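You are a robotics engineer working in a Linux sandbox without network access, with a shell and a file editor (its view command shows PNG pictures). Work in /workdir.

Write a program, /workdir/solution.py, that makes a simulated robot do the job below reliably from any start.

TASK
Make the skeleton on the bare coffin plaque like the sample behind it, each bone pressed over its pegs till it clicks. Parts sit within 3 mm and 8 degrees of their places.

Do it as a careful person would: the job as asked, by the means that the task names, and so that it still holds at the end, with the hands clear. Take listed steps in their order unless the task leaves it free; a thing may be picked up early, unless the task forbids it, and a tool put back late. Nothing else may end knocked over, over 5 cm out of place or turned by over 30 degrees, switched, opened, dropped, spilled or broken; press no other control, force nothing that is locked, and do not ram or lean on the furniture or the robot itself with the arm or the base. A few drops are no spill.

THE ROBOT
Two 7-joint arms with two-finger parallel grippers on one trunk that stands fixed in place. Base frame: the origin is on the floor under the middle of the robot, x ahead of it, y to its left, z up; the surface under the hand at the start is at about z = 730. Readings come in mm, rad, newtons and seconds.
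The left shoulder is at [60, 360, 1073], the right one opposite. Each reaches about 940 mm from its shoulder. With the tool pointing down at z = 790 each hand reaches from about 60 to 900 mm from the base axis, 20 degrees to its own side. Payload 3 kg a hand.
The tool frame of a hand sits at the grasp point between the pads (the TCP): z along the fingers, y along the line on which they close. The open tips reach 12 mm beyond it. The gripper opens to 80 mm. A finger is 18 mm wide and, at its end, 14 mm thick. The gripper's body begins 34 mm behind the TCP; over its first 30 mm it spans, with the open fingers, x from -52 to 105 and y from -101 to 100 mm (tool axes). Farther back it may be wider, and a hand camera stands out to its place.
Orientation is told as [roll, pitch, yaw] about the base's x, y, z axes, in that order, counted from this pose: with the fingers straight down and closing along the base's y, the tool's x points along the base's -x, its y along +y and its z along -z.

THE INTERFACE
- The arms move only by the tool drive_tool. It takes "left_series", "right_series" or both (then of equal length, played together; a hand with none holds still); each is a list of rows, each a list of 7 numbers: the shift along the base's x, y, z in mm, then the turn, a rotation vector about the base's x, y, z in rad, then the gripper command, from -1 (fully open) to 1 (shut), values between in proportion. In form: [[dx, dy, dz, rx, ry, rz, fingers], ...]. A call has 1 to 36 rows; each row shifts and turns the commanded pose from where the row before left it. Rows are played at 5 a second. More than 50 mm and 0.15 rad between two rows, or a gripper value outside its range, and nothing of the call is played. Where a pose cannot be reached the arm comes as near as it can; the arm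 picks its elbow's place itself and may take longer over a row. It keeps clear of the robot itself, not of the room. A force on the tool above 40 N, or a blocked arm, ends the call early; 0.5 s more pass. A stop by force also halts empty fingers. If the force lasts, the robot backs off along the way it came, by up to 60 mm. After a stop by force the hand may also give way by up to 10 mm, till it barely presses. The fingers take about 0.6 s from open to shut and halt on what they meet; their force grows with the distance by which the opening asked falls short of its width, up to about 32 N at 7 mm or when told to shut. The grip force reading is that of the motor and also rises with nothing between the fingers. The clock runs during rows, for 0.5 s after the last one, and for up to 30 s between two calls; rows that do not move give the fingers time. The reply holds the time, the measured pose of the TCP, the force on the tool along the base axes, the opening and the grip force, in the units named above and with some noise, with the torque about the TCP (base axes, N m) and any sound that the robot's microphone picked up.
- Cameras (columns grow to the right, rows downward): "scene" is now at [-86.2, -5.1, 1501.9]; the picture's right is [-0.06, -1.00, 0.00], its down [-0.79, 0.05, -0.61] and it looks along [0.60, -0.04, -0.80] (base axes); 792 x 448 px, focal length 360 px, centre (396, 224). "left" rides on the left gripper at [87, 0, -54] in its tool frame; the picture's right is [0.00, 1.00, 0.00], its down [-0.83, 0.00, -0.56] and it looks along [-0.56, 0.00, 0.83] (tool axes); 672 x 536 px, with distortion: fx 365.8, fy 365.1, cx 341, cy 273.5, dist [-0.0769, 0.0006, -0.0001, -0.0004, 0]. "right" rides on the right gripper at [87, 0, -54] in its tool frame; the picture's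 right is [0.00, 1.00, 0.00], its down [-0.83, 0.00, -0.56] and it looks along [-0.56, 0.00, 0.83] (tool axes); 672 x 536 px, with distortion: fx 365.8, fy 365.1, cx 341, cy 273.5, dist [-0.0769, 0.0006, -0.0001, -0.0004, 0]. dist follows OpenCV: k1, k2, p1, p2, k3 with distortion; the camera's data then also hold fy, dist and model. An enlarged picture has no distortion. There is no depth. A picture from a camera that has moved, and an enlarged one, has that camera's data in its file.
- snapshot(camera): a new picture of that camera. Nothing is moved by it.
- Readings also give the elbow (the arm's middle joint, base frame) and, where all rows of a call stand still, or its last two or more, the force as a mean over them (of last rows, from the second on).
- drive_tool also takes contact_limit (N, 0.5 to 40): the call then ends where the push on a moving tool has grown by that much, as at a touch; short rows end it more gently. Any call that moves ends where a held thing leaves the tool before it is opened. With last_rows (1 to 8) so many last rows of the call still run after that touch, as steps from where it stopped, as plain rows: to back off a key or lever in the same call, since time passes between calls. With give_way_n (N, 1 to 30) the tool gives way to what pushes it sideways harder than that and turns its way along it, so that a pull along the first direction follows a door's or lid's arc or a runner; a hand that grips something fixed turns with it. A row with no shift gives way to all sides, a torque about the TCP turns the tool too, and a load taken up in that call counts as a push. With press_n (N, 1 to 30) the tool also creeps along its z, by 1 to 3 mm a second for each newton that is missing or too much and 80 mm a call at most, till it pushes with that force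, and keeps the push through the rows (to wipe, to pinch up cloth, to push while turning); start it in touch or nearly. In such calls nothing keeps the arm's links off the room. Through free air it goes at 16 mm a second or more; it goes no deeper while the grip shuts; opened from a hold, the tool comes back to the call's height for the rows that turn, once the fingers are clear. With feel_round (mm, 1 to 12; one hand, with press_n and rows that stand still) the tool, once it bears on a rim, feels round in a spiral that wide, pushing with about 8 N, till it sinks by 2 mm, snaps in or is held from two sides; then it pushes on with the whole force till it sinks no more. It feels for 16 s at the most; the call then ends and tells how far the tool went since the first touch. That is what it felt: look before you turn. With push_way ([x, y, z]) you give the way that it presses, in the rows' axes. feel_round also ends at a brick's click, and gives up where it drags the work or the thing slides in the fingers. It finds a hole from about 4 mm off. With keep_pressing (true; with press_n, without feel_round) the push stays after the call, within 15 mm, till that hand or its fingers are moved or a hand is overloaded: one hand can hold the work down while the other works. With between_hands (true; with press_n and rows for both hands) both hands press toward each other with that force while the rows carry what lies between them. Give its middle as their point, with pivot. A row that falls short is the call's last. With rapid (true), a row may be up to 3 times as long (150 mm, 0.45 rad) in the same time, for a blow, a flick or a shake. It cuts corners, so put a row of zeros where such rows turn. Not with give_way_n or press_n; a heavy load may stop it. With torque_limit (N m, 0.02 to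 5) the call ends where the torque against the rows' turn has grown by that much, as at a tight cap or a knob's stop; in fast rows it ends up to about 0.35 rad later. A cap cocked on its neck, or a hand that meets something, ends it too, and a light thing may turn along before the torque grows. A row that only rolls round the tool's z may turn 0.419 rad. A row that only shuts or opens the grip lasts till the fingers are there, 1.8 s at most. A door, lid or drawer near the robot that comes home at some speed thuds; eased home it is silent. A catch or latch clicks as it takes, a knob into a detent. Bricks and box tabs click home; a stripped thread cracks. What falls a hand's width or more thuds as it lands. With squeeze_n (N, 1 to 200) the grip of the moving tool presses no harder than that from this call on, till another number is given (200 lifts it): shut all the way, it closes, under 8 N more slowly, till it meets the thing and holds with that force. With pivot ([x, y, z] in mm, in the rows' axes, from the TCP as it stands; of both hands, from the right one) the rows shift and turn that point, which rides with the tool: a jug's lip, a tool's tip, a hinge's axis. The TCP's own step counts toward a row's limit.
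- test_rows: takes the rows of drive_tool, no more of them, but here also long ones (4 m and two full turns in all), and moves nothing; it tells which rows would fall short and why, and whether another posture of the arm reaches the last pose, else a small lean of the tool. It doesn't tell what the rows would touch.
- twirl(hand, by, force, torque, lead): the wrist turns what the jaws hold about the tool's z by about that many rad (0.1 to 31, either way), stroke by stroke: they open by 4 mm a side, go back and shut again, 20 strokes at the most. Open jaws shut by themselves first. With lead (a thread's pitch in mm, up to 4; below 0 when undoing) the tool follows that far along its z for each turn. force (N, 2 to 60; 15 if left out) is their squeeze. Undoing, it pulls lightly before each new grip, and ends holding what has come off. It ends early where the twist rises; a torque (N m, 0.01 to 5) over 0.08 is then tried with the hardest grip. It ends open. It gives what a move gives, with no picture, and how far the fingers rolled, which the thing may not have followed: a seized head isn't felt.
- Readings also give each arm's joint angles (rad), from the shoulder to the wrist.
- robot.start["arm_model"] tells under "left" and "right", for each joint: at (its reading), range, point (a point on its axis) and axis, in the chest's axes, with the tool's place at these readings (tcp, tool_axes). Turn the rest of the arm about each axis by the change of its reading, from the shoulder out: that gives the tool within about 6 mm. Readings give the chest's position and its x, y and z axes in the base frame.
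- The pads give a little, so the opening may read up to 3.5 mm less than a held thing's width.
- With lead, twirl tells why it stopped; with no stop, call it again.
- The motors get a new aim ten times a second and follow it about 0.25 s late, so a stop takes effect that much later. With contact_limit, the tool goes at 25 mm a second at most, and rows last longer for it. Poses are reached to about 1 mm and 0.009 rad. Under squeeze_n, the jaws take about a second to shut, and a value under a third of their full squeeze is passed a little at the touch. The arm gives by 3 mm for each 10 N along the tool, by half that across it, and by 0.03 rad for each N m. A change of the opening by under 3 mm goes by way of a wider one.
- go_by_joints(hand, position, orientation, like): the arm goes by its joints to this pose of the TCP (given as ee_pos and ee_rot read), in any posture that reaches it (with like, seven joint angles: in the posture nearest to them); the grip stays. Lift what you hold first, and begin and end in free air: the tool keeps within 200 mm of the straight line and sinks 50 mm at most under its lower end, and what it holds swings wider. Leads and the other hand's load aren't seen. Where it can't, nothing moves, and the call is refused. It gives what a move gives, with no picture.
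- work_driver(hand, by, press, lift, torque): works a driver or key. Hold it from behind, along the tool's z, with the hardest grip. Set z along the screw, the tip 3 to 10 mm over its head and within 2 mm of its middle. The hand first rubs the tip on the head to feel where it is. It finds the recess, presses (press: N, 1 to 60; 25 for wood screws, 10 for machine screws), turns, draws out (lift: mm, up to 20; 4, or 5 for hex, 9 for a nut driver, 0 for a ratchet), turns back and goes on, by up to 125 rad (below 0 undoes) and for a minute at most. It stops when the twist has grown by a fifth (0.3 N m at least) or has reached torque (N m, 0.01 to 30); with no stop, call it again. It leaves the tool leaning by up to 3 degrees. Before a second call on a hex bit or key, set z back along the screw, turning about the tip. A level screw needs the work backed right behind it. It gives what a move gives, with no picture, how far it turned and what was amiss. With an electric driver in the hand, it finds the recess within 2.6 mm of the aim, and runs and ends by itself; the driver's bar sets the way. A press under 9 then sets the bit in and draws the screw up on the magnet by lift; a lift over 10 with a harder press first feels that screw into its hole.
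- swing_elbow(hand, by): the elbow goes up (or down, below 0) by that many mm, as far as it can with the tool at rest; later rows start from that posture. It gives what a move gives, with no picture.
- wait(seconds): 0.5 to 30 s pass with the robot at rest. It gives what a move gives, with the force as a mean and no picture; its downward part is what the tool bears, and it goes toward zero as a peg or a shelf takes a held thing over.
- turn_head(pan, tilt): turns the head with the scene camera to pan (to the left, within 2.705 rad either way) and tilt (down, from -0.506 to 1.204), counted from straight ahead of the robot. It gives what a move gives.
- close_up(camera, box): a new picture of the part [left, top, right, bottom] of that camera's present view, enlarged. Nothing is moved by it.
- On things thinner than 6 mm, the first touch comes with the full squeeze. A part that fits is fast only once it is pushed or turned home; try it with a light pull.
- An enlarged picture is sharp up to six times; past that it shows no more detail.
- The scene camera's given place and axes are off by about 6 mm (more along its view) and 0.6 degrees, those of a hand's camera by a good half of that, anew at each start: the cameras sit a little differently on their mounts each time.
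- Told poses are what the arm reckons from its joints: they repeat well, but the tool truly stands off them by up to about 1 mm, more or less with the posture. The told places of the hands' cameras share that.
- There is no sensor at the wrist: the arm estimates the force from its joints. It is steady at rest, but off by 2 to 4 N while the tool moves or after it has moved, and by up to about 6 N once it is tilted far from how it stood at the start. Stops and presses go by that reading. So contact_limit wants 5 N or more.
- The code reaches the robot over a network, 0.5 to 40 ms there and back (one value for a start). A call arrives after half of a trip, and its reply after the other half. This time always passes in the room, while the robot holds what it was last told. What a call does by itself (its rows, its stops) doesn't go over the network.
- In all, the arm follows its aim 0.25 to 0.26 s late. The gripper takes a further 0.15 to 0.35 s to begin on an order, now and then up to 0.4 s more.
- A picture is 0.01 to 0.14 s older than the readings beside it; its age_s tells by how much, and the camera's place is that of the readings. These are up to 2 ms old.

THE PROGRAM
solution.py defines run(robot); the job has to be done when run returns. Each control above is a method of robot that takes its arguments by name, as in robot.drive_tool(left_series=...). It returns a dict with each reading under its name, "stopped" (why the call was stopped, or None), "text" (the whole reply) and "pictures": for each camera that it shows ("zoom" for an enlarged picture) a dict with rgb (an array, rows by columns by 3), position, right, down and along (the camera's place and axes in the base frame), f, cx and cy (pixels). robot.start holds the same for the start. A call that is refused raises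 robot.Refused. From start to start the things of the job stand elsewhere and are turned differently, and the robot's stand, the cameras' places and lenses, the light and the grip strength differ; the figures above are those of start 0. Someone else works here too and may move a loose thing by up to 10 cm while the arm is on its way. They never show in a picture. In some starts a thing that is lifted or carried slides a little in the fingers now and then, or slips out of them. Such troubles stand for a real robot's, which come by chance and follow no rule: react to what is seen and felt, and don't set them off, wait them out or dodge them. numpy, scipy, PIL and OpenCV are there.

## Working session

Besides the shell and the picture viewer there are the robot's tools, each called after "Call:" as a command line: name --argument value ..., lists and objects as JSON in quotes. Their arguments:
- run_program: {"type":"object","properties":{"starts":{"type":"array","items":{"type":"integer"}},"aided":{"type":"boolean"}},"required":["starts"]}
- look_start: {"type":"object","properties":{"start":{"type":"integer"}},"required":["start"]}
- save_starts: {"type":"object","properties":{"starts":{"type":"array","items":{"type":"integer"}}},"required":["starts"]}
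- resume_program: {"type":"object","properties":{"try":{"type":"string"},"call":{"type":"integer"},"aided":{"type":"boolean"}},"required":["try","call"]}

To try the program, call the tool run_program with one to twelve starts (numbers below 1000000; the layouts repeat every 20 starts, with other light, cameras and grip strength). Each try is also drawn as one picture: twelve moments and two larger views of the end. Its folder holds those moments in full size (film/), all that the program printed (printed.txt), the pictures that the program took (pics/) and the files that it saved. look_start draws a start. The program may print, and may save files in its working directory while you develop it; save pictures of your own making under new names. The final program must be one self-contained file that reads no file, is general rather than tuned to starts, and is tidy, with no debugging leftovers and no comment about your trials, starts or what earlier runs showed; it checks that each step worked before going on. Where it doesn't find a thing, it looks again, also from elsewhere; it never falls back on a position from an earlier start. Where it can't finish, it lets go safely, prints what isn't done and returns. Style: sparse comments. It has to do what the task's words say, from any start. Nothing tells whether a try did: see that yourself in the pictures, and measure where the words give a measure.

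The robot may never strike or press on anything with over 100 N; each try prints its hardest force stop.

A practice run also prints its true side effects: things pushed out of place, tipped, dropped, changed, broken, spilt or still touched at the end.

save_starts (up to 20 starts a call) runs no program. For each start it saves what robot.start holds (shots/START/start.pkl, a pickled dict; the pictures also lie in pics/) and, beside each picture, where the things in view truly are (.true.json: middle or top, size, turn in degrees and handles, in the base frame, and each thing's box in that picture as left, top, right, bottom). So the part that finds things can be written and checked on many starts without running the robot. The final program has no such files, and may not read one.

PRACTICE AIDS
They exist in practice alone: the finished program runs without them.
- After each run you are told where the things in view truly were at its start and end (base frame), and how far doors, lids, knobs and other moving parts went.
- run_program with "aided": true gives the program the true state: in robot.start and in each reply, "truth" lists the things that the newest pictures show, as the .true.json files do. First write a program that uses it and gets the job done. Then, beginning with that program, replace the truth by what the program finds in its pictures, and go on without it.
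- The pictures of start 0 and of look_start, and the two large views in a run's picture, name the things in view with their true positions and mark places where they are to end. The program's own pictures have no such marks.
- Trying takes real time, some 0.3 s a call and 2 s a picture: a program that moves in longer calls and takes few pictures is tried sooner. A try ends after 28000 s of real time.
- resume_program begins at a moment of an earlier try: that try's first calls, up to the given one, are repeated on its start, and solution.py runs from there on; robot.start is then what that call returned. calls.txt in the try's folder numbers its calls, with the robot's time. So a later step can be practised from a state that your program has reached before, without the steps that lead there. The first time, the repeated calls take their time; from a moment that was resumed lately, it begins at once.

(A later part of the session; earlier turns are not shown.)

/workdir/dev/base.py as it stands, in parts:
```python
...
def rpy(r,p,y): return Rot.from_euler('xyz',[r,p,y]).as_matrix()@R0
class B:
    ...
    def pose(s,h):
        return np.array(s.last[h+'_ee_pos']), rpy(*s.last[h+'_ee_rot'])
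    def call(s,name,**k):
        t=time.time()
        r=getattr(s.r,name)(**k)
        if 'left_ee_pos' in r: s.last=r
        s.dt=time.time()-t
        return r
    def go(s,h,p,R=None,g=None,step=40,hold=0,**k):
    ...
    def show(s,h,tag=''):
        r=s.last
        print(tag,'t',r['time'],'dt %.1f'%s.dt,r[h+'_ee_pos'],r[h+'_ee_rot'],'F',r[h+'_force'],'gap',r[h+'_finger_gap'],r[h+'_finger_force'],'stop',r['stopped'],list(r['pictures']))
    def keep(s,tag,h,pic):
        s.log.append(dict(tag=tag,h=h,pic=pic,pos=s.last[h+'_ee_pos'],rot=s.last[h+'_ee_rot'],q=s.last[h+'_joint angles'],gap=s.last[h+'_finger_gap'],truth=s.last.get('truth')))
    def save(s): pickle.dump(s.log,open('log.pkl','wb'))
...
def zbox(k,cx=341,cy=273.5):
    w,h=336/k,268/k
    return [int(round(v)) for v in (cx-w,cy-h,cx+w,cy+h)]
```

View /tmp/v/a.png

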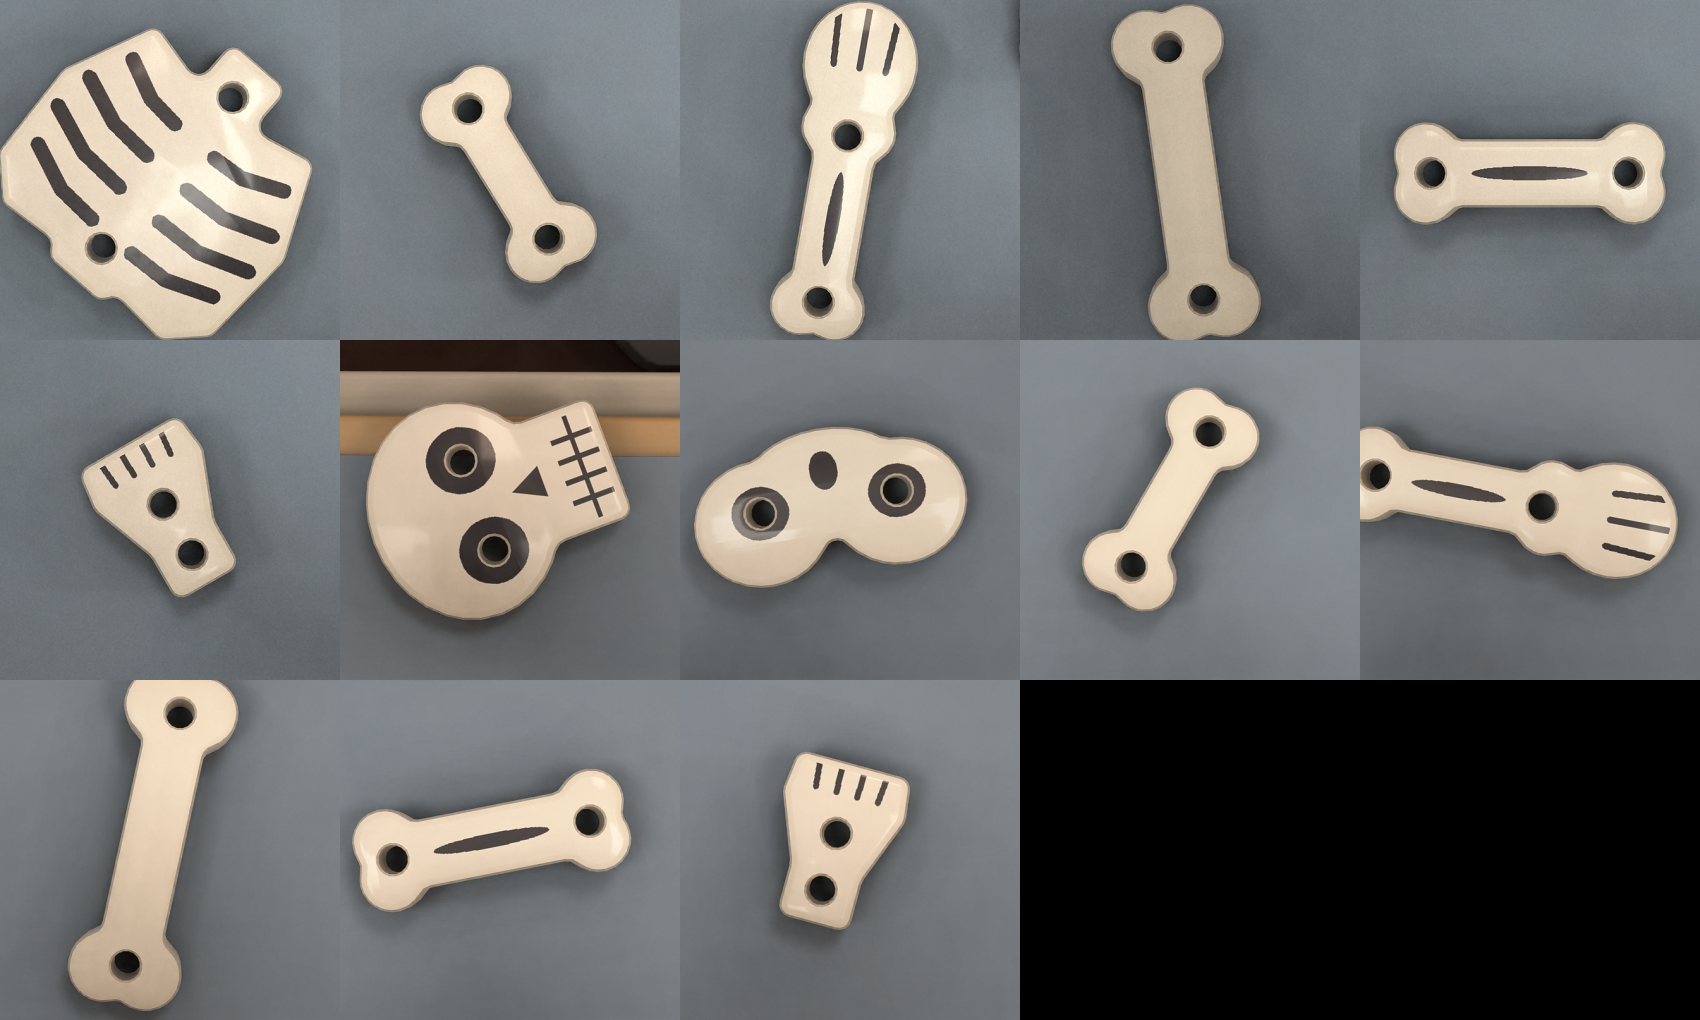

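View /tmp/v/b.png

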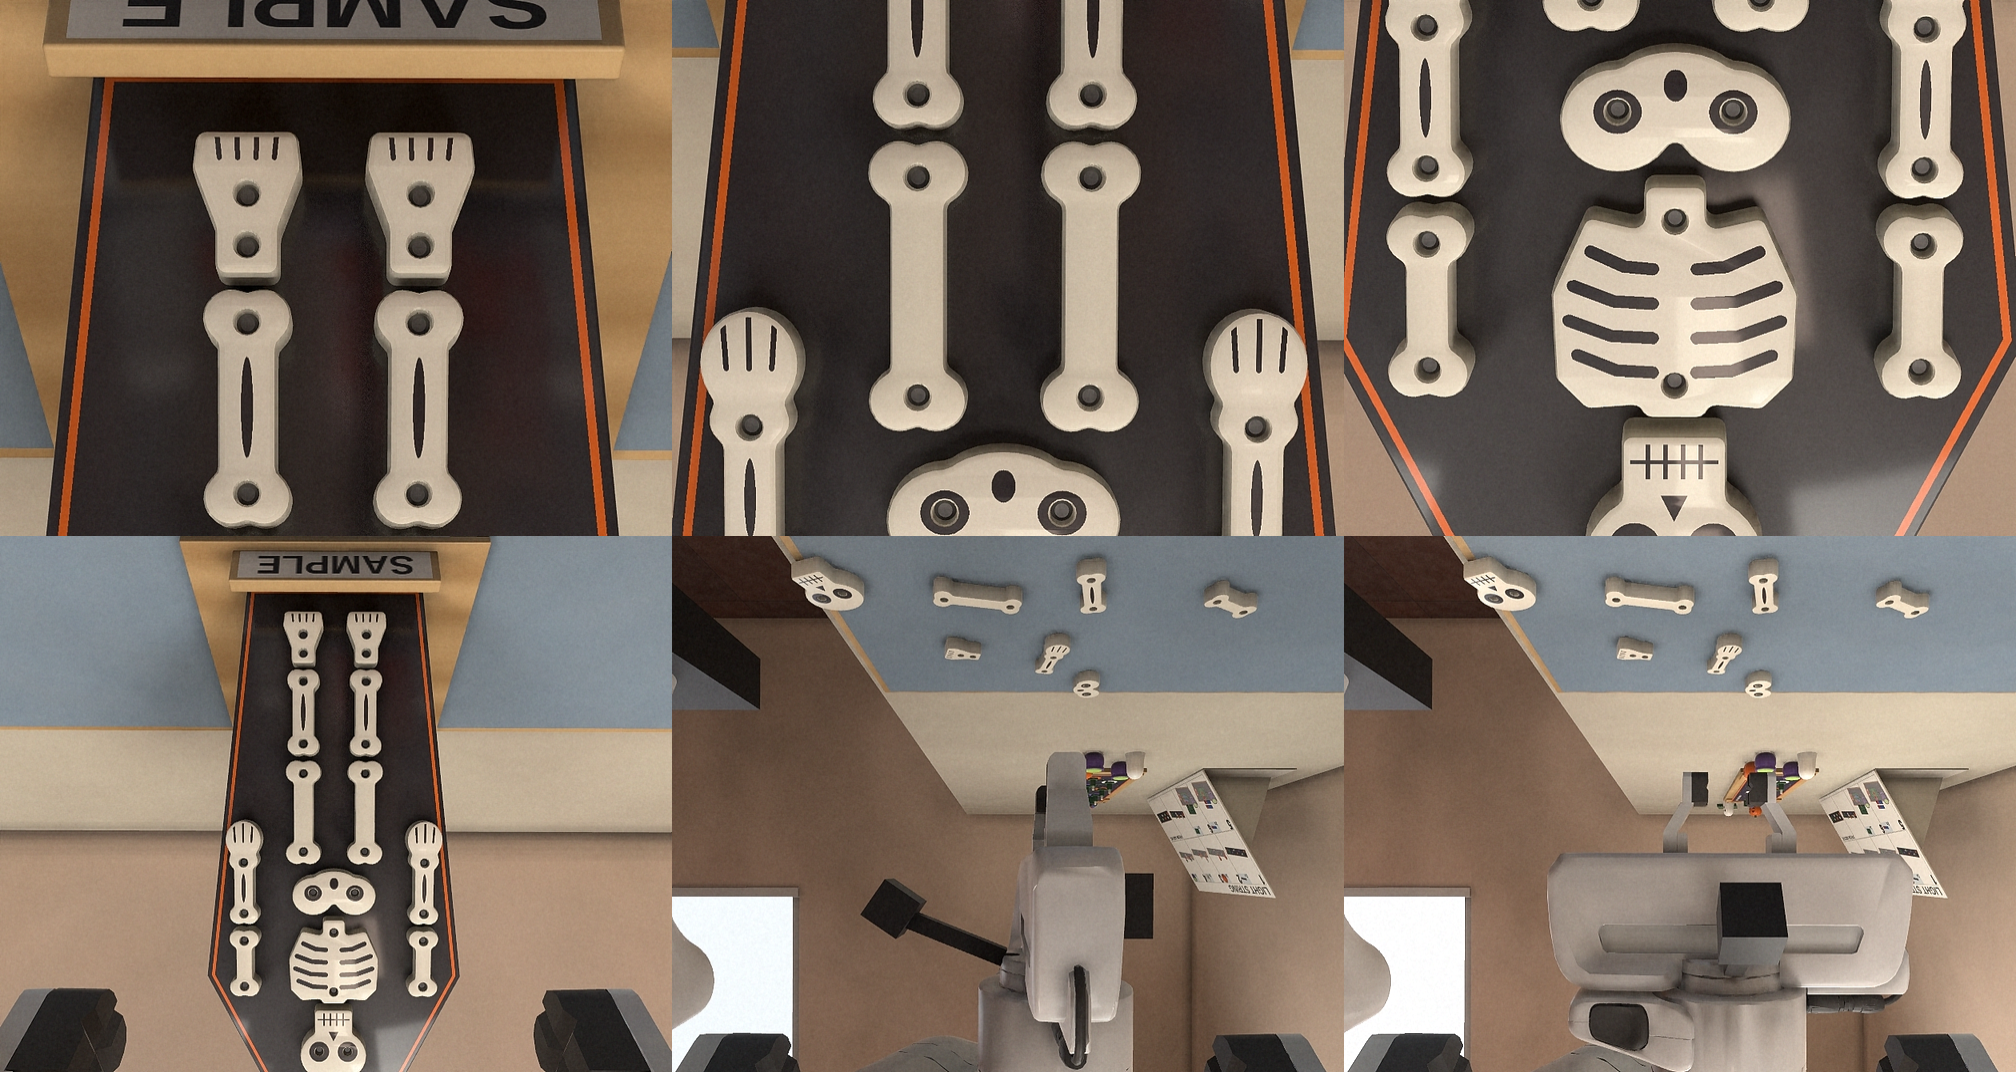

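```bash
cd /workdir; cat > dev/ba.py <<'E'
import pickle,cv2,numpy as np
from scipy.spatial.transform import Rotation as Rot
from scipy.optimize import least_squares
from scipy import ndimage as ni
np.set_printoptions(precision=2,suppress=True,linewidth=200)
L=[l for l in pickle.load(open('/workdir/runs/003_start0/log.pkl','rb')) if l['tag']=='plqz']
P=[]
for s in (1,-1):
    P+=[(u,19*s) for u in (-129,-118,-101,-64,-46,3)]+[(29,13*s),(131,9*s)]+[(u,56*s) for u in (9,41,59,89)]
P+=[(54,0),(92,0)]
P=np.array([(525+u,-65+v,755.) for u,v in P])
def cam(p,d):
    R=np.array([p['right'],p['down'],p['along']]).T
    u,_,vt=np.linalg.svd(R);R=u@vt
    return p['position']+R@d[:3],R@Rot.from_rotvec(d[3:]/1000).as_matrix()
def proj(p,d,X):
    c,R=cam(p,d); q=(X-c)@R
    return q[:,:2]/q[:,2:]*p['f']+[p['cx'],p['cy']]
D={'left':np.zeros(6),'right':np.zeros(6)}
def detect(l,rad):
    p=l['pic']; g=p['rgb'].astype(np.float32).mean(2); out=[]
    s=0.1; n=int((rad+3.5)/s); ax=np.arange(-n,n+1)*s; U,V=np.meshgrid(ax,ax,indexing='ij')
    kk=np.hypot(*np.meshgrid(np.arange(-30,31)*s,np.arange(-30,31)*s))
    a=(kk<1.6)*1.;b=((kk>1.9)&(kk<2.7))*1.; K=a/a.sum()-b/b.sum()
    for i,X in enumerate(P):
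        uv=proj(p,D[l['h']],X+np.c_[U.ravel(),V.ravel(),U.ravel()*0]).reshape(*U.shape,2).astype(np.float32)
        if uv.min()<2 or uv[...,0].max()>g.shape[1]-3 or uv[...,1].max()>g.shape[0]-3: continue
        im=cv2.remap(g,uv[...,0],uv[...,1],cv2.INTER_CUBIC)
        r=cv2.filter2D(im,-1,K); r[np.hypot(U,V)>rad]=-1e9
        j=np.unravel_index(r.argmax(),r.shape)
        if r[j]>8: out.append((i,proj(p,D[l['h']],(X+[U[j],V[j],0])[None])[0]))
    return out
for it,rad in enumerate((5,2,1.5)):
    obs=[detect(l,rad) for l in L]
    def res(x,full=False):
        d={'left':x[:6],'right':x[6:12]}; Q=np.c_[x[12:64].reshape(-1,2),np.full(26,755+x[64])]
        rr=[]
        for l,o in zip(L,obs):
            i=[a for a,_ in o]; uv=np.array([b for _,b in o])
            c,R=cam(l['pic'],d[l['h']]); z=((Q[i]-c)@R)[:,2:]
            rr.append((proj(l['pic'],d[l['h']],Q[i])-uv)*z/l['pic']['f'])
        return rr if full else np.concatenate(rr).ravel()
    x0=np.r_[D['left'],D['right'],P[:,:2].ravel(),P[0,2]-755]
    r=least_squares(res,x0,loss='soft_l1',f_scale=0.3); x=r.x
    D={'left':x[:6],'right':x[6:12]}; P=np.c_[x[12:64].reshape(-1,2),np.full(26,755+x[64])]
    print(D,x[64],np.std(r.fun))
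for l,e in zip(L,res(x,True)): print(l['h'],np.round(l['rot'],1),len(e),np.median(e,0),np.median(abs(e-np.median(e,0)),0))
print((P[:,:2]-[525,-65]).T)
pickle.dump((D,P),open('dev/ba.pkl','wb'))
E
time python3 dev/ba.py
```

```text
{'left': array([ 1.65, -0.68,  4.58,  2.32, -3.75,  0.16]), 'right': array([ 4.04,  1.75,  6.01,  0.44, -2.74, -3.69])} -0.22300541454940717 0.8070328180139474
{'left': array([ 1.76, -0.69,  4.43,  2.39, -4.32,  1.29]), 'right': array([ 4.75,  1.19,  7.03, -2.52, -4.55, -1.92])} 0.12668618588268146 0.42694180185984176
{'left': array([ 1.75, -0.73,  4.44,  2.24, -4.31,  1.47]), 'right': array([ 4.76,  1.25,  7.02, -2.33, -4.55, -1.81])} 0.12947826818349392 0.42095748125232496
left [-0.   0.6  0. ] 24 [ 0.28 -0.5 ] [0.18 0.15]
left [ 0.   0.4 -0.7] 22 [-0.06 -0.16] [0.15 0.08]
left [0.  0.3 0.7] 22 [ 0.49 -0.21] [0.14 0.11]
left [-0.   0.4 -1.6] 22 [-0.3   0.18] [0.18 0.09]
left [ 0.  0. -1.] 25 [-0.16  0.27] [0.18 0.12]
left [-0.  0. -0.] 22 [ 0.2  -0.04] [0.12 0.11]
left [ 0.   0.5 -0. ] 10 [0.5  0.09] [0.17 0.07]
left [0.  0.5 0. ] 16 [ 0.04 -0.29] [0.15 0.15]
left [ 0.   0.2 -0. ] 15 [-0.09 -0.17] [0.1 0.1]
left [-0.   0.4 -2.3] 23 [-0.3   0.32] [0.14 0.12]
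left [ 0.   0.5 -3.1] 21 [0.04 0.78] [0.25 0.23]
left [ 0.   0.5 -1.6] 24 [-0.26  0.08] [0.15 0.1 ]
left [-0.   0.5 -0. ] 21 [ 0.18 -0.49] [0.17 0.26]
right [0.  0.6 0. ] 24 [0.21 0.4 ] [0.13 0.19]
right [ 0.   0.4 -0.7] 22 [0.61 0.18] [0.13 0.07]
right [-0.   0.4  0.7] 22 [-0.26  0.07] [0.11 0.09]
right [0.  0.4 1.6] 21 [-0.31 -0.28] [0.1  0.13]
right [-0.  0.  1.] 25 [-0.34  0.01] [0.1  0.09]
right [ 0.  0. -0.] 22 [ 0.1  -0.09] [0.1  0.08]
right [-0.   0.5  0. ] 10 [0.65 0.43] [0.17 0.24]
right [0.  0.5 0. ] 16 [-0.12  0.27] [0.21 0.14]
right [-0.   0.2 -0. ] 15 [0.08 0.07] [0.17 0.11]
right [-0.   0.4  2.3] 22 [-0.16 -0.7 ] [0.15 0.13]
right [0.  0.5 3.1] 21 [ 0.   -0.41] [0.17 0.19]
right [-0.   0.5  1.6] 24 [ 0.1  -0.13] [0.11 0.14]
right [0.  0.5 0. ] 21 [0.2  0.38] [0.1  0.29]
[[-129.8  -118.81 -101.92  -64.57  -46.83    1.63   27.57  129.48    8.55   40.63   58.06   87.21 -130.14 -119.16 -102.39  -64.72  -46.77    1.74   27.65  129.51    8.18   40.36   57.91   87.12
    52.63   90.64]
 [  20.18   20.08   20.2    20.08   19.88   19.61   13.82    9.75   57.05   56.99   57.01   56.94  -18.03  -18.03  -18.11  -18.19  -18.17  -18.11  -12.12   -8.43  -54.8   -55.06  -55.16  -55.23
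     0.9     0.81]]
real	0m6.027s
user	0m7.459s
sys	0m0.184s
```

```bash
cd /workdir; cat >> dev/ba.py <<'E'
# free views
n=len(L)
def res2(x,full=False):
    Q=np.c_[x[:52].reshape(-1,2),np.full(26,P[0,2])]; rr=[]
    for k,(l,o) in enumerate(zip(L,obs)):
        e=x[52+6*k:58+6*k]; d=D[l['h']]+e
        i=[a for a,_ in o]; uv=np.array([b for _,b in o])
        rr.append(((proj(l['pic'],d,Q[i])-uv)/0.3).ravel()); rr.append(e/[.6,.6,.6,2,2,2])
    return np.concatenate(rr)
r=least_squares(res2,np.r_[P[:,:2].ravel(),np.zeros(6*n)],loss='soft_l1')
Q=r.x[:52].reshape(-1,2); print(np.median(abs(r.fun)))
a,b=Q[:12],Q[12:24]; mid=np.r_[(a+b)/2,Q[24:]]
k=np.polyfit(mid[:,0],mid[:,1],1); print(k)
print('u',mid[:,0]-525); print('v',(a-b)[:,1]/2,(a-b)[:,0])
E_=r.x[52:].reshape(-1,6)
# plaque face height and mosaic
s=0.25; U,V=np.meshgrid(np.arange(-170,170,s),np.arange(-90,90,s),indexing='ij')
for z in (746,747,747.5,748,748.5,749):
    ims=[]
    for kk,l in enumerate(L):
        X=np.c_[U.ravel()+525,V.ravel()+np.polyval(k,U.ravel()+525),np.full(U.size,z)]
        uv=proj(l['pic'],D[l['h']]+E_[kk],X).reshape(*U.shape,2).astype(np.float32)
        g=l['pic']['rgb'].astype(np.float32); o=g[...,0]-g[...,2]
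        ims.append(cv2.remap(o,uv[...,0],uv[...,1],cv2.INTER_LINEAR,borderValue=np.nan))
    m=np.nanmean(ims,0); print(z,np.nanmean(np.clip(m,0,None)**2))
    if z==748: M=m
for u in (-150,-100,-50,0,50,70,100,120,140,150):
    row=np.clip(np.nan_to_num(M[int((u+170)/s)])-30,0,None); v=V[0]
    print(u,[(round(float((row*v)[w].sum()/row[w].sum()),2),float((row[w]>row[w].max()*.4).sum()*s)) for w in (v>0,v<0)])
col=np.clip(np.nan_to_num(M[:,300:420].mean(1))-30,0,None);u=U[:,0]
print([(col*u)[w].sum()/col[w].sum() for w in (u>0,u<0)])
E
time python3 dev/ba.py 2>&1 | tail -24
```

```text
    52.63   90.64]
 [  20.18   20.08   20.2    20.08   19.88   19.61   13.82    9.75   57.05   56.99   57.01   56.94  -18.03  -18.03  -18.11  -18.19  -18.17  -18.11  -12.12   -8.43  -54.8   -55.06  -55.16  -55.23
     0.9     0.81]]
0.6701739619520216
[ -0.   -63.47]
u [-129.94 -118.95 -102.15  -64.59  -46.76    1.74   27.7   129.65    8.49   40.61   58.06   87.22   52.72   90.72]
v [19.05 19.03 19.18 19.09 18.94 18.85 12.97  9.09 55.98 56.07 56.09 56.1 ] [ 0.22  0.23  0.39  0.21 -0.06 -0.1  -0.02 -0.04  0.45  0.31  0.22  0.2 ]
746 743.49756
747 742.82263
747.5 734.3571
748 720.92084
748.5 703.5144
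749 683.62463
-150 [(51.15, 2.5), (-50.88, 2.5)]
-100 [(56.86, 2.5), (-56.66, 2.25)]
-50 [(62.52, 2.25), (-62.32, 2.25)]
0 [(68.08, 2.25), (-68.0, 2.25)]
50 [(73.76, 2.25), (-73.73, 2.25)]
70 [(76.03, 2.25), (-76.01, 2.25)]
100 [(68.97, 2.5), (-68.76, 2.25)]
120 [(58.62, 2.5), (-58.45, 2.5)]
140 [(48.21, 2.5), (-47.92, 2.5)]
150 [(42.23, 2.25), (-42.29, 2.75)]
[np.float64(156.76967661930246), np.float64(-157.8555554185212)]
real	0m13.051s
user	0m20.252s
sys	0m0.926s
```

```bash
cd /workdir; cat > dev/shapes.py <<'E'
import pickle,cv2,numpy as np
from scipy.spatial.transform import Rotation as Rot
from scipy import ndimage as ni
np.set_printoptions(precision=2,suppress=True,linewidth=200)
D,P=pickle.load(open('dev/ba.pkl','rb'))
L=[l for l in pickle.load(open('/workdir/runs/003_start0/log.pkl','rb')) if l['tag'].startswith('bone')]
import json
T=[t for t in json.load(open('shots/0/pics/000_scene.true.json'))['things'] if t['size'][2]==11]
def cam(p,d):
    R=np.array([p['right'],p['down'],p['along']]).T
    u,_,vt=np.linalg.svd(R);R=u@vt
    return p['position']+R@d[:3],R@Rot.from_rotvec(d[3:]/1000).as_matrix()
def proj(p,d,X):
    c,R=cam(p,d); q=(X-c)@R
    return q[:,:2]/q[:,2:]*p['f']+[p['cx'],p['cy']]
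s=0.1; ax=np.arange(-450,451)*s; U,V=np.meshgrid(ax,ax,indexing='ij')
def rect(l,c,a):
    X=np.c_[c[0]+U.ravel()*np.cos(a)-V.ravel()*np.sin(a),c[1]+U.ravel()*np.sin(a)+V.ravel()*np.cos(a),np.full(U.size,750)]
    uv=proj(l['pic'],D[l['h']],X).reshape(*U.shape,2).astype(np.float32)
    return cv2.remap(l['pic']['rgb'],uv[...,0],uv[...,1],cv2.INTER_CUBIC,borderMode=cv2.BORDER_REPLICATE)
H={'skull':(4,9),'rib':(19,0),'hip':(0,13),'upper':(14.6,0),'forearm':(16,0),'thigh':(24.2,0),'shin':(18.8,0),'foot':(5.5,0)}
out={}
for l in L:
    t=min(T,key=lambda t:np.hypot(*(np.array(t['centre'][:2])-l['pic']['position'][:2])))
    k=t['name'].split()[0]; c=np.array(t['centre'][:2]); a=np.radians(t['yaw']+90)
    im=rect(l,c,a); g=im.astype(np.float32).mean(2)
    kk=np.hypot(*np.meshgrid(np.arange(-40,41)*s,np.arange(-40,41)*s))
    if k in('skull','hip'): A=(kk>2.85)&(kk<3.15);Bm=(kk>3.4)&(kk<3.8)|(kk<2.2)
    else: A=(kk>3.0)&(kk<3.5);Bm=(kk>2.3)&(kk<2.8)
    r=cv2.filter2D(g,-1,A/A.sum()-Bm/Bm.sum()); dark=cv2.GaussianBlur(g,(0,0),12)
    r[dark>np.percentile(dark,0.8)]=-99
    hs=[]
    for _ in range(2):
        j=np.unravel_index(r.argmax(),r.shape); hs.append([U[j],V[j]]); r[np.hypot(U-U[j],V-V[j])<7]=-99
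    hs=np.array(hs); d=hs[0]-hs[1]; m=hs.mean(0)
    da=np.arctan(d[1]/d[0]) if abs(d[0])>abs(d[1]) else -np.arctan(d[0]/d[1])
    print(k,'mid',m,'len',np.hypot(*d).round(2),'da',np.degrees(da).round(1))
    c2=c+np.array([[np.cos(a),-np.sin(a)],[np.sin(a),np.cos(a)]])@m
    out.setdefault(k,[]).append(rect(l,c2,a+da))
pickle.dump(out,open('dev/rect.pkl','wb'))
E
python3 dev/shapes.py; cat > /tmp/c.py <<'E'
import pickle,cv2,numpy as np
out=pickle.load(open('/workdir/dev/rect.pkl','rb'))
for k,ims in out.items():
    im=ims[0].astype(np.float32)
    m=(im[...,0]-im[...,2]>8)&(im.mean(2)>110)
    m=cv2.morphologyEx(m.astype(np.uint8),cv2.MORPH_OPEN,np.ones((3,3)))
    cs,h=cv2.findContours(m,cv2.RETR_CCOMP,cv2.CHAIN_APPROX_NONE)
    i=max(range(len(cs)),key=lambda i:cv2.contourArea(cs[i]) if abs(cs[i].mean((0,1))-450).max()<150 else 0)
    a=(cv2.approxPolyDP(cs[i],3,True)[:,0,::-1]-450)/10
    print(k,' '.join('%.1f,%.1f'%tuple(p) for p in a if p[1]>-1))
    for j,c in enumerate(cs):
        if h[0,j,3]==i and cv2.contourArea(c)>100:
            a=(cv2.approxPolyDP(c,6,True)[:,0,::-1]-450)/10; b=(c[:,0,::-1]-450)/10
            if b[:,1].max()>0: print('    mark',b.min(0),b.max(0),' '.join('%.1f,%.1f'%tuple(p) for p in a) if k in('rib','foot','forearm') and np.ptp(b,axis=0).std()>.5 else '')
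E
python3 /tmp/c.py
```

```text
rib mid [-0.75  0.25] len 37.9 da -0.2
upper mid [-0.05 -1.15] len 29.3 da -0.2
forearm mid [8.5 0.3] len 32.0 da -0.0
thigh mid [-0.5  1. ] len 48.2 da -0.0
shin mid [0.8  0.45] len 37.6 da -0.2
foot mid [3.8  1.45] len 11.2 da 0.5
skull mid [-36.   -33.75] len 24.02 da -20.5
hip mid [-0.3   0.95] len 25.9 da -0.0
upper mid [-1.2   0.45] len 29.2 da -0.2
forearm mid [ 9.45 -1.15] len 32.1 da -0.5
thigh mid [-1.3   0.55] len 48.2 da -0.1
shin mid [1.35 0.6 ] len 37.7 da 0.3
foot mid [2.15 0.5 ] len 11.1 da -0.0
rib 26.7,5.0 26.1,6.5 24.1,8.4 23.9,9.4 24.6,18.5 24.1,20.3 45.0,38.5 45.0,39.6 23.6,21.0 17.6,26.6 -1.8,27.6 -18.5,20.2 -19.2,19.3 -19.4,18.0 -17.5,10.0 -17.8,8.0 -18.8,7.1 -20.0,6.8 -25.1,6.7 -26.2,5.9 -26.7,4.7
    mark [16.1 -2.8] [21.7  2.9] 
    mark [10.5  3.5] [17.4 23.4] 11.5,23.4 13.1,22.9 17.0,13.0 17.4,4.6 16.1,3.5 14.6,4.4 14.1,12.8 10.6,21.3
    mark [2.5 3.5] [ 9.4 25.4] 3.7,25.4 5.4,24.4 8.9,14.4 9.4,4.7 8.1,3.5 6.6,4.3 6.3,14.0 2.6,23.3
    mark [-5.4  3.6] [ 1.2 24.3] -4.5,24.3 -2.6,23.4 0.9,14.5 0.5,6.8 1.2,4.5 -0.1,3.6 -1.2,5.3 0.3,6.9 -1.3,7.2 0.2,7.5 -1.5,7.9 -1.6,13.0 -5.4,22.3
    mark [-13.4   3.4] [-6.6 20.3] -12.8,20.2 -10.8,19.8 -7.1,11.8 -7.7,8.7 -7.1,9.0 -6.6,7.8 -7.5,7.3 -6.6,4.5 -7.8,3.4 -9.3,4.3 -9.5,11.0 -13.3,18.3
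    mark [-21.7  -2.9] [-16.1   2.7] 
upper 20.5,0.1 21.2,2.9 21.0,5.0 18.8,8.1 15.7,9.2 12.8,8.6 11.0,7.4 9.2,5.2 8.2,4.9 -9.2,5.1 -11.0,7.3 -14.1,9.1 -16.9,9.1 -19.8,7.4 -21.1,5.1 -21.3,3.0 -20.7,0.5
    mark [11.7 -2.8] [17.3  2.7] 
    mark [-17.4  -2.8] [-11.8   2.8] 
forearm -41.5,-0.2 22.1,1.5 22.7,2.9 45.0,6.8 45.0,8.0 22.5,4.0 22.4,5.2 22.8,4.9 45.0,8.8 45.0,9.6 22.3,5.6 20.7,7.7 19.0,8.7 17.4,9.0 14.0,8.4 10.7,6.0 -10.5,6.0 -11.9,6.4 -14.1,8.3 -15.5,8.9 -17.3,9.1 -21.5,8.2 -25.0,10.1 -27.4,10.8 -31.9,10.8 -35.8,9.4 -39.4,6.3 -41.2,2.4
    mark [13.1 -2.7] [18.8  2.8] 
    mark [-8.9 -1.3] [9.1 1.6] -8.9,0.0 -6.0,1.2 -0.6,1.6 9.1,0.1 2.3,-1.3 -6.4,-0.9
    mark [-18.7  -2.7] [-13.1   2.8] 
    mark [-36.7  -0.7] [-28.2   0.7] -36.7,0.6 -28.6,0.7 -28.2,-0.1 -36.4,-0.5
    mark [-38.4   4.3] [-28.1   6.3] -38.4,5.2 -37.5,6.3 -28.1,5.4 -28.7,4.3
thigh -31.5,5.3 -31.5,2.6 -30.8,0.6 30.6,-0.6 31.4,3.3 31.3,6.2 29.4,9.0 26.0,10.6 23.9,10.6 23.8,10.2 23.5,10.5 21.1,9.7 18.6,6.6 16.9,5.9 6.3,5.6 -4.4,6.0 -4.7,5.6 -5.0,6.0 -9.7,6.0 -10.1,5.6 -10.7,6.0 -15.6,6.0 -15.3,5.7 -15.7,5.6 -18.2,6.6 -19.0,8.2 -20.4,9.4 -22.6,10.4 -25.3,10.8 -27.6,10.2 -29.6,8.9 -30.7,7.5
    mark [21.2 -3. ] [27.1  2.8] 
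    mark [-26.9  -2.8] [-21.2   2.9] 
shin 25.0,-0.5 25.7,3.8 25.5,5.1 23.2,8.5 20.2,9.6 17.4,9.3 12.8,6.4 -12.9,6.4 -17.0,9.1 -20.2,9.6 -23.5,8.2 -25.2,5.9 -25.6,2.7 -25.0,-0.5
    mark [15.9 -2.8] [21.5  2.9] 
    mark [-11.   -1.4] [11.   1.4] 
    mark [-21.5  -2.9] [-15.9   2.9] 
foot 11.8,5.4 9.9,6.8 1.4,7.1 -10.2,11.8 -17.4,11.1 -18.5,9.9
    mark [ 2.8 -2.9] [8.4 2.7] 
    mark [-8.2 -2.7] [-2.7  2.8] 
    mark [-17.3   5.5] [-12.3   7.2] -17.3,6.6 -13.5,6.9 -12.3,6.0 -15.8,5.8
    mark [-17.3   1.5] [-12.3   2.9] -17.3,1.8 -17.2,2.9 -12.3,2.3 -12.8,1.5
skull 24.0,36.3 24.8,33.8 26.7,32.9 28.2,33.0 29.2,33.6 30.3,35.7 29.5,38.1 27.4,39.1 25.1,38.4
    mark [24.4 33.2] [29.9 38.8] 
hip 7.0,-0.8 7.2,1.2 10.2,3.6 13.1,8.3 12.9,9.1 13.3,9.1 13.6,10.1 13.4,11.9 13.8,12.3 13.2,17.0 11.6,20.4 8.5,23.6 5.9,25.0 2.1,25.7 -0.7,25.4 -4.4,23.7 -8.0,19.8 -9.4,16.4 -9.8,13.2 -13.1,6.0 -13.8,1.3
    mark [-5.   7.4] [ 5.  18.3] 
    mark [-9.6 -2.7] [-2.3  2.6] 
```

```bash
cd /workdir; sed -i 's/    r\[dark>np.percentile(dark,0.8)\]=-99/    dark[np.hypot(U,V)>(18 if k=="skull" else 35)]=255; r[dark>np.percentile(dark,0.8)]=-99/' dev/shapes.py; python3 dev/shapes.py | grep skull; python3 /tmp/c.py | grep -A4 skull
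cat > dev/kit.py <<'E'
import numpy as np, cv2
HOLE=2.85
def limb(half, end, side, r):
    return [('box', -end, end, half), ('disc', end, side, r, r), ('disc', -end, side, r, r)]
KINDS = {
    'skull': dict(holes=[(0, 9), (0, -9)],
                  body=[('disc', 1.0, 0, 20, 21), ('box', -26, -10, 11.5)],
                  marks=[('disc', 0, 9, 6.6, 6.6), ('poly', (-6.5, 0), (-13, 3), (-13, 0)), ('line', .9, (-19.5, 0), (-19.5, 10.3)), ('line',.9,(-15.5,2),(-23.5,2)),('line',.9,(-15.5,6),(-23.5,6))]),
    'rib cage': dict(holes=[(19, 0), (-19, 0)],
                     body=[('poly', (27, 0), (27, 6), (23.7, 9), (24.8, 20), (17.6, 27), (-1.8, 28), (-19.7, 20), (-17.3, 7), (-26.9, 7), (-26.9, 0))],
                     marks=[('line', 2.8, (16, 5), (15.5, 13), (12, 22)), ('line', 2.8, (8, 5), (7.5, 14), (4, 24)), ('line', 2.8, (0, 5), (-.5, 14), (-4, 23)), ('line', 2.8, (-8, 5), (-8.5, 12), (-12, 19))]),
    'hip': dict(holes=[(0, 13), (0, -13)],
                body=[('disc', 2, 12, 11.8, 13.9), ('disc', -4, 0, 10, 16)],
                marks=[('disc', 0, 13, 5.4, 5.4), ('disc', -6, 0, 3.6, 2.7)]),
    'upper arm': dict(holes=[(14.6, 0), (-14.6, 0)], body=limb(5.2, 15.6, 3.5, 5.8), marks=[]),
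    'forearm': dict(holes=[(16, 0), (-16, 0)],
                    body=[('box', -17, 17, 6.1), ('disc', 17, 3.4, 5.8, 5.8), ('disc', -17, 3.4, 5.8, 5.8), ('disc', -29.5, 0, 12.2, 11)],
                    marks=[('disc', 0, 0, 9.1, 1.45), ('line', 1.3, (-28.7, 0), (-40, 0)), ('line', 1.3, (-28.7, 5), (-38, 5.7))]),
    'thigh': dict(holes=[(24.2, 0), (-24.2, 0)], body=limb(6.1, 25, 4.1, 6.8), marks=[]),
    'shin': dict(holes=[(18.8, 0), (-18.8, 0)], body=limb(6.5, 19.7, 3.6, 6.1), marks=[('disc', 0, 0, 11.1, 1.45)]),
    'foot': dict(holes=[(5.5, 0), (-5.5, 0)],
                 body=[('poly', (11.9, 0), (11.9, 7), (1.5, 7), (-10.5, 12), (-18.6, 11), (-18.6, 0))],
                 marks=[('line', 1.2, (-12.9, 2.1), (-17, 2.3)), ('line', 1.2, (-12.9, 6.2), (-17, 6.6))]),
}
def draw(shapes, res, half):
    n = int(round(half*res))
    img = np.zeros((2*n+1, 2*n+1), np.uint8)
    px = lambda pts: np.round((np.array(pts, float)[:, ::-1]*res+n)*16).astype(np.int32)
    t = np.linspace(0, 2*np.pi, 90)
    for kind, *a in shapes:
        if kind == 'line':
            cv2.polylines(img, [px(a[1:])], False, 1, int(round(a[0]*res)), shift=4)
            continue
        if kind == 'box':
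            a = [(a[0], 0), (a[0], a[2]), (a[1], a[2]), (a[1], 0)]
        elif kind == 'disc':
            a = np.c_[a[0]+a[2]*np.cos(t), a[1]+a[3]*np.sin(t)]
        cv2.fillPoly(img, [px(a)], 1, shift=4)
    return img | img[:, ::-1]
E
cat > /tmp/c2.py <<'E'
import pickle,cv2,numpy as np,sys
sys.path.insert(0,'/workdir/dev')
from kit import *
out=pickle.load(open('/workdir/dev/rect.pkl','rb'))
ims=[]
for k,K in KINDS.items():
    im=out[k.split()[0]][0][...,::-1].copy()
    for sh,col in ((K['body'],(0,0,255)),(K['marks'],(0,255,0)),([('disc',*h,HOLE,HOLE) for h in K['holes']],(255,255,0))):
        cs,_=cv2.findContours(draw(sh,10,45),cv2.RETR_LIST,cv2.CHAIN_APPROX_NONE)
        cv2.drawContours(im,cs,-1,col,1)
    w=300 if k in('skull','rib cage','hip') else 130
    ims.append(im[(20 if w<300 else 160):(780 if w<300 else 740),450-w:450+w])
a=np.hstack(ims[:3]);b=np.hstack(ims[3:]);b=np.pad(b,((0,0),(0,a.shape[1]-b.shape[1]),(0,0)))
cv2.imwrite('/tmp/v/a.png',cv2.resize(np.vstack([a,b]),None,fx=.8,fy=.8,interpolation=cv2.INTER_AREA))
E
python3 /tmp/c2.py
```

```text
skull mid [ 2.05 -0.55] len 17.9 da -0.3
skull -6.5,7.8 -6.5,10.2 -5.5,12.4 -4.5,13.6 -1.4,15.2 1.5,15.2 3.7,14.2 5.6,12.4 6.6,10.2 6.6,7.8 5.6,5.6 4.5,4.3 1.5,2.8 -1.4,2.8 -3.6,3.7 -5.3,5.2
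hip 7.0,-0.8 7.2,1.2 10.2,3.6 13.1,8.3 12.9,9.1 13.3,9.1 13.6,10.1 13.4,11.9 13.8,12.3 13.2,17.0 11.6,20.4 8.5,23.6 5.9,25.0 2.1,25.7 -0.7,25.4 -4.4,23.7 -8.0,19.8 -9.4,16.4 -9.8,13.2 -13.1,6.0 -13.8,1.3
    mark [-5.   7.4] [ 5.  18.3] 
    mark [-9.6 -2.7] [-2.3  2.6] 
```

View /tmp/v/a.png

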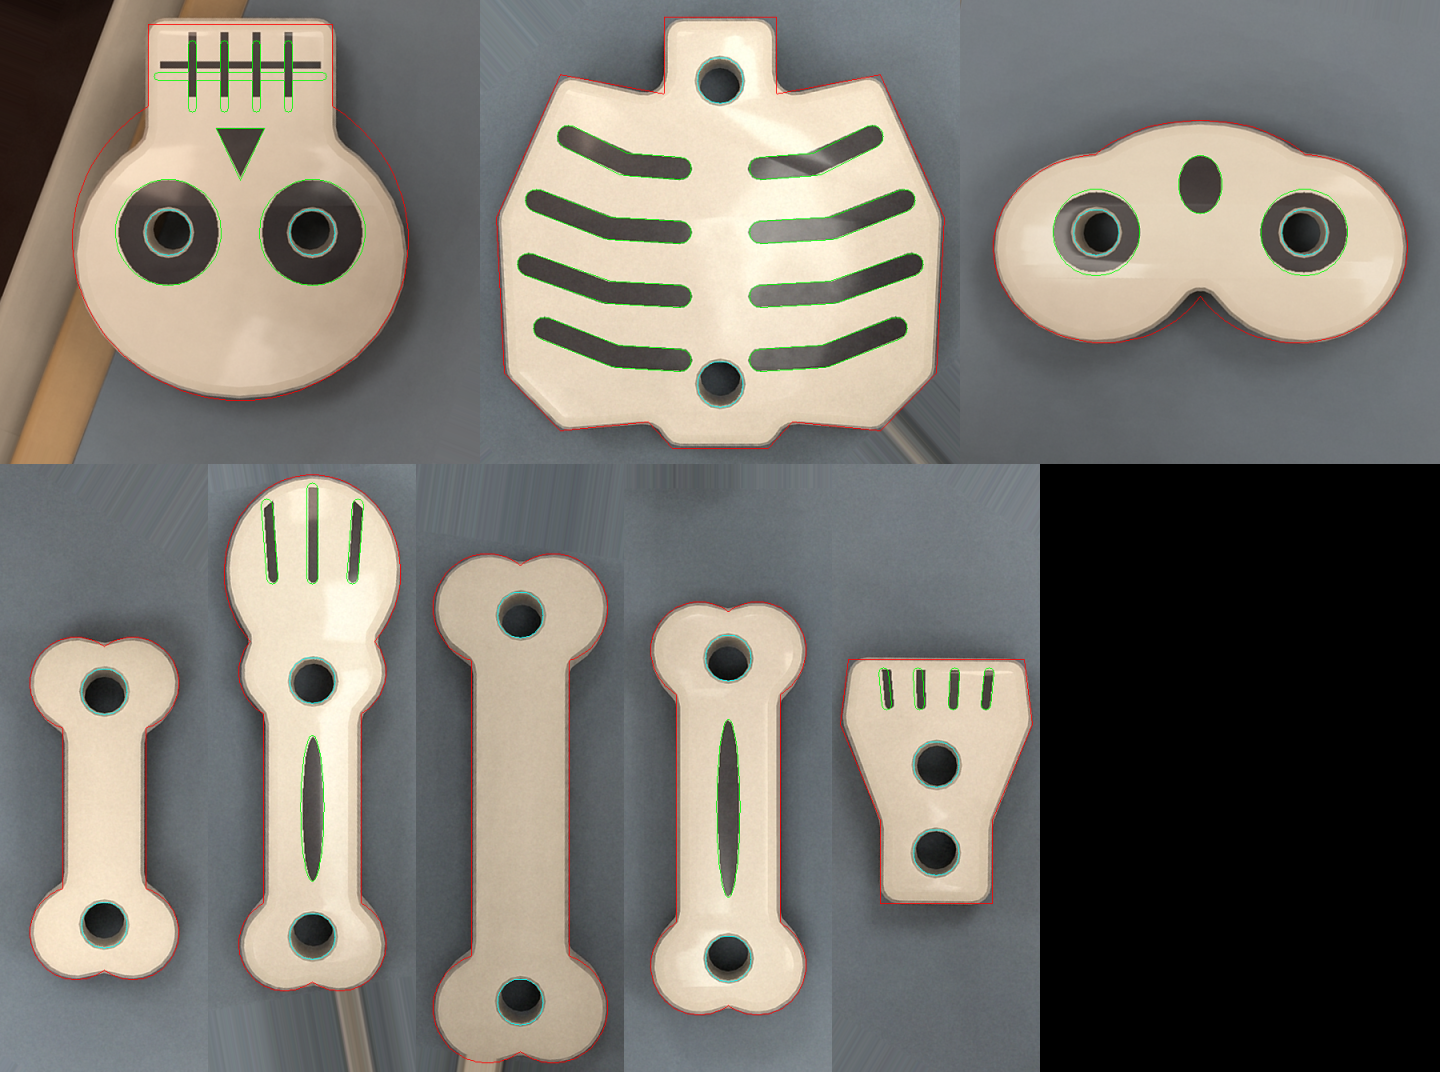

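```bash
cd /workdir; python3 - <<'E'
s=open('dev/kit.py').read()
s=s.replace("[('disc', 1.0, 0, 20, 21), ('box', -26, -10, 11.5)]","[('disc', 3, 0, 18, 21), ('box', -26.8, -10, 11.9)]")
s=s.replace("('line', .9, (-19.5, 0), (-19.5, 10.3)), ('line',.9,(-15.5,2),(-23.5,2)),('line',.9,(-15.5,6),(-23.5,6))","('line', .9, (-21, 0), (-21, 9.6)), ('line', .9, (-17.4, 2), (-24.6, 2)), ('line', .9, (-17.4, 6), (-24.6, 6))")
open('dev/kit.py','w').write(s)
E
cat >> dev/base.py <<'E'
def RR(yaw,lean): return Rot.from_euler('z',yaw,degrees=True).as_matrix()@rpy(0,np.radians(lean),0)
def gg(gap): return 1-gap/40
def sound(r): return [l for l in r['text'].split('\n') if not l.startswith(('left','right','chest','head','time'))]
E
cat > dev/e3.py <<'E'
def run(robot):
    b=B(robot); h='left'
    def zoom(tag,box):
        r=b.call('close_up',camera=h,box=box); b.keep(tag,h,r['pictures']['zoom'])
    def fine(p,R):
        for i in range(3):
            b.go(h,p,R,hold=1); q,Q=b.pose(h)
            print('   err',q-p,Rot.from_matrix(Q@R.T).as_rotvec()*1000)
    b.go('right',[400,-480,980])
    for (c,yaw,lean,place,off) in [((533.4,163.5),-90,0,(525-83.4,-64+19),0),((525,265.5),8,30,(525-22.5,-64+19),0),((466,83.5),32,15,(525+72.6,-64+56),1.0)]:
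        th=np.radians(lean); dz=12*np.cos(th)+9*np.sin(th)+2
        sh=lambda y: (dz-5)*np.tan(th)*np.array([np.cos(np.radians(y)),np.sin(np.radians(y))])*.6
        R=RR(yaw,lean); p=np.r_[c+sh(yaw),739+dz]
        b.go(h,p+[0,0,60],R,g=gg(36),hold=2)
        b.go(h,p,R); fine(p,R); zoom('pre',zbox(2,341,400))
        b.go(h,p,R,g=1,hold=5); b.show(h,'grip'); zoom('grip',zbox(2,341,400))
        b.go(h,p+[0,0,40],R,hold=1); 
        R=RR(0,lean); p=np.r_[place+sh(0)+[off,0],747+dz]
        b.go(h,p+[0,0,32],R,hold=1); fine(p+[0,0,11],R); zoom('above',zbox(2,341,400))
        for i in range(16):
            r=b.call('drive_tool',left_series=[[0,0,-1,0,0,0,1]]+[[0,0,0,0,0,0,1]]*2)
            print(i,b.pose(h)[0]-p,r['left_force'],r['left_ft_torque'],r['stopped'],sound(r))
            if r['stopped'] or r['left_force'][2]>30: break
        zoom('in',zbox(2,341,400))
        q=b.pose(h)[0]
        b.go(h,q,g=gg(20),hold=4); b.go(h,q+[0,0,60],hold=1); zoom('after',zbox(2,341,300))
    b.save()
E
cat dev/base.py dev/e3.py > solution.py
```

```text
(no output)
```

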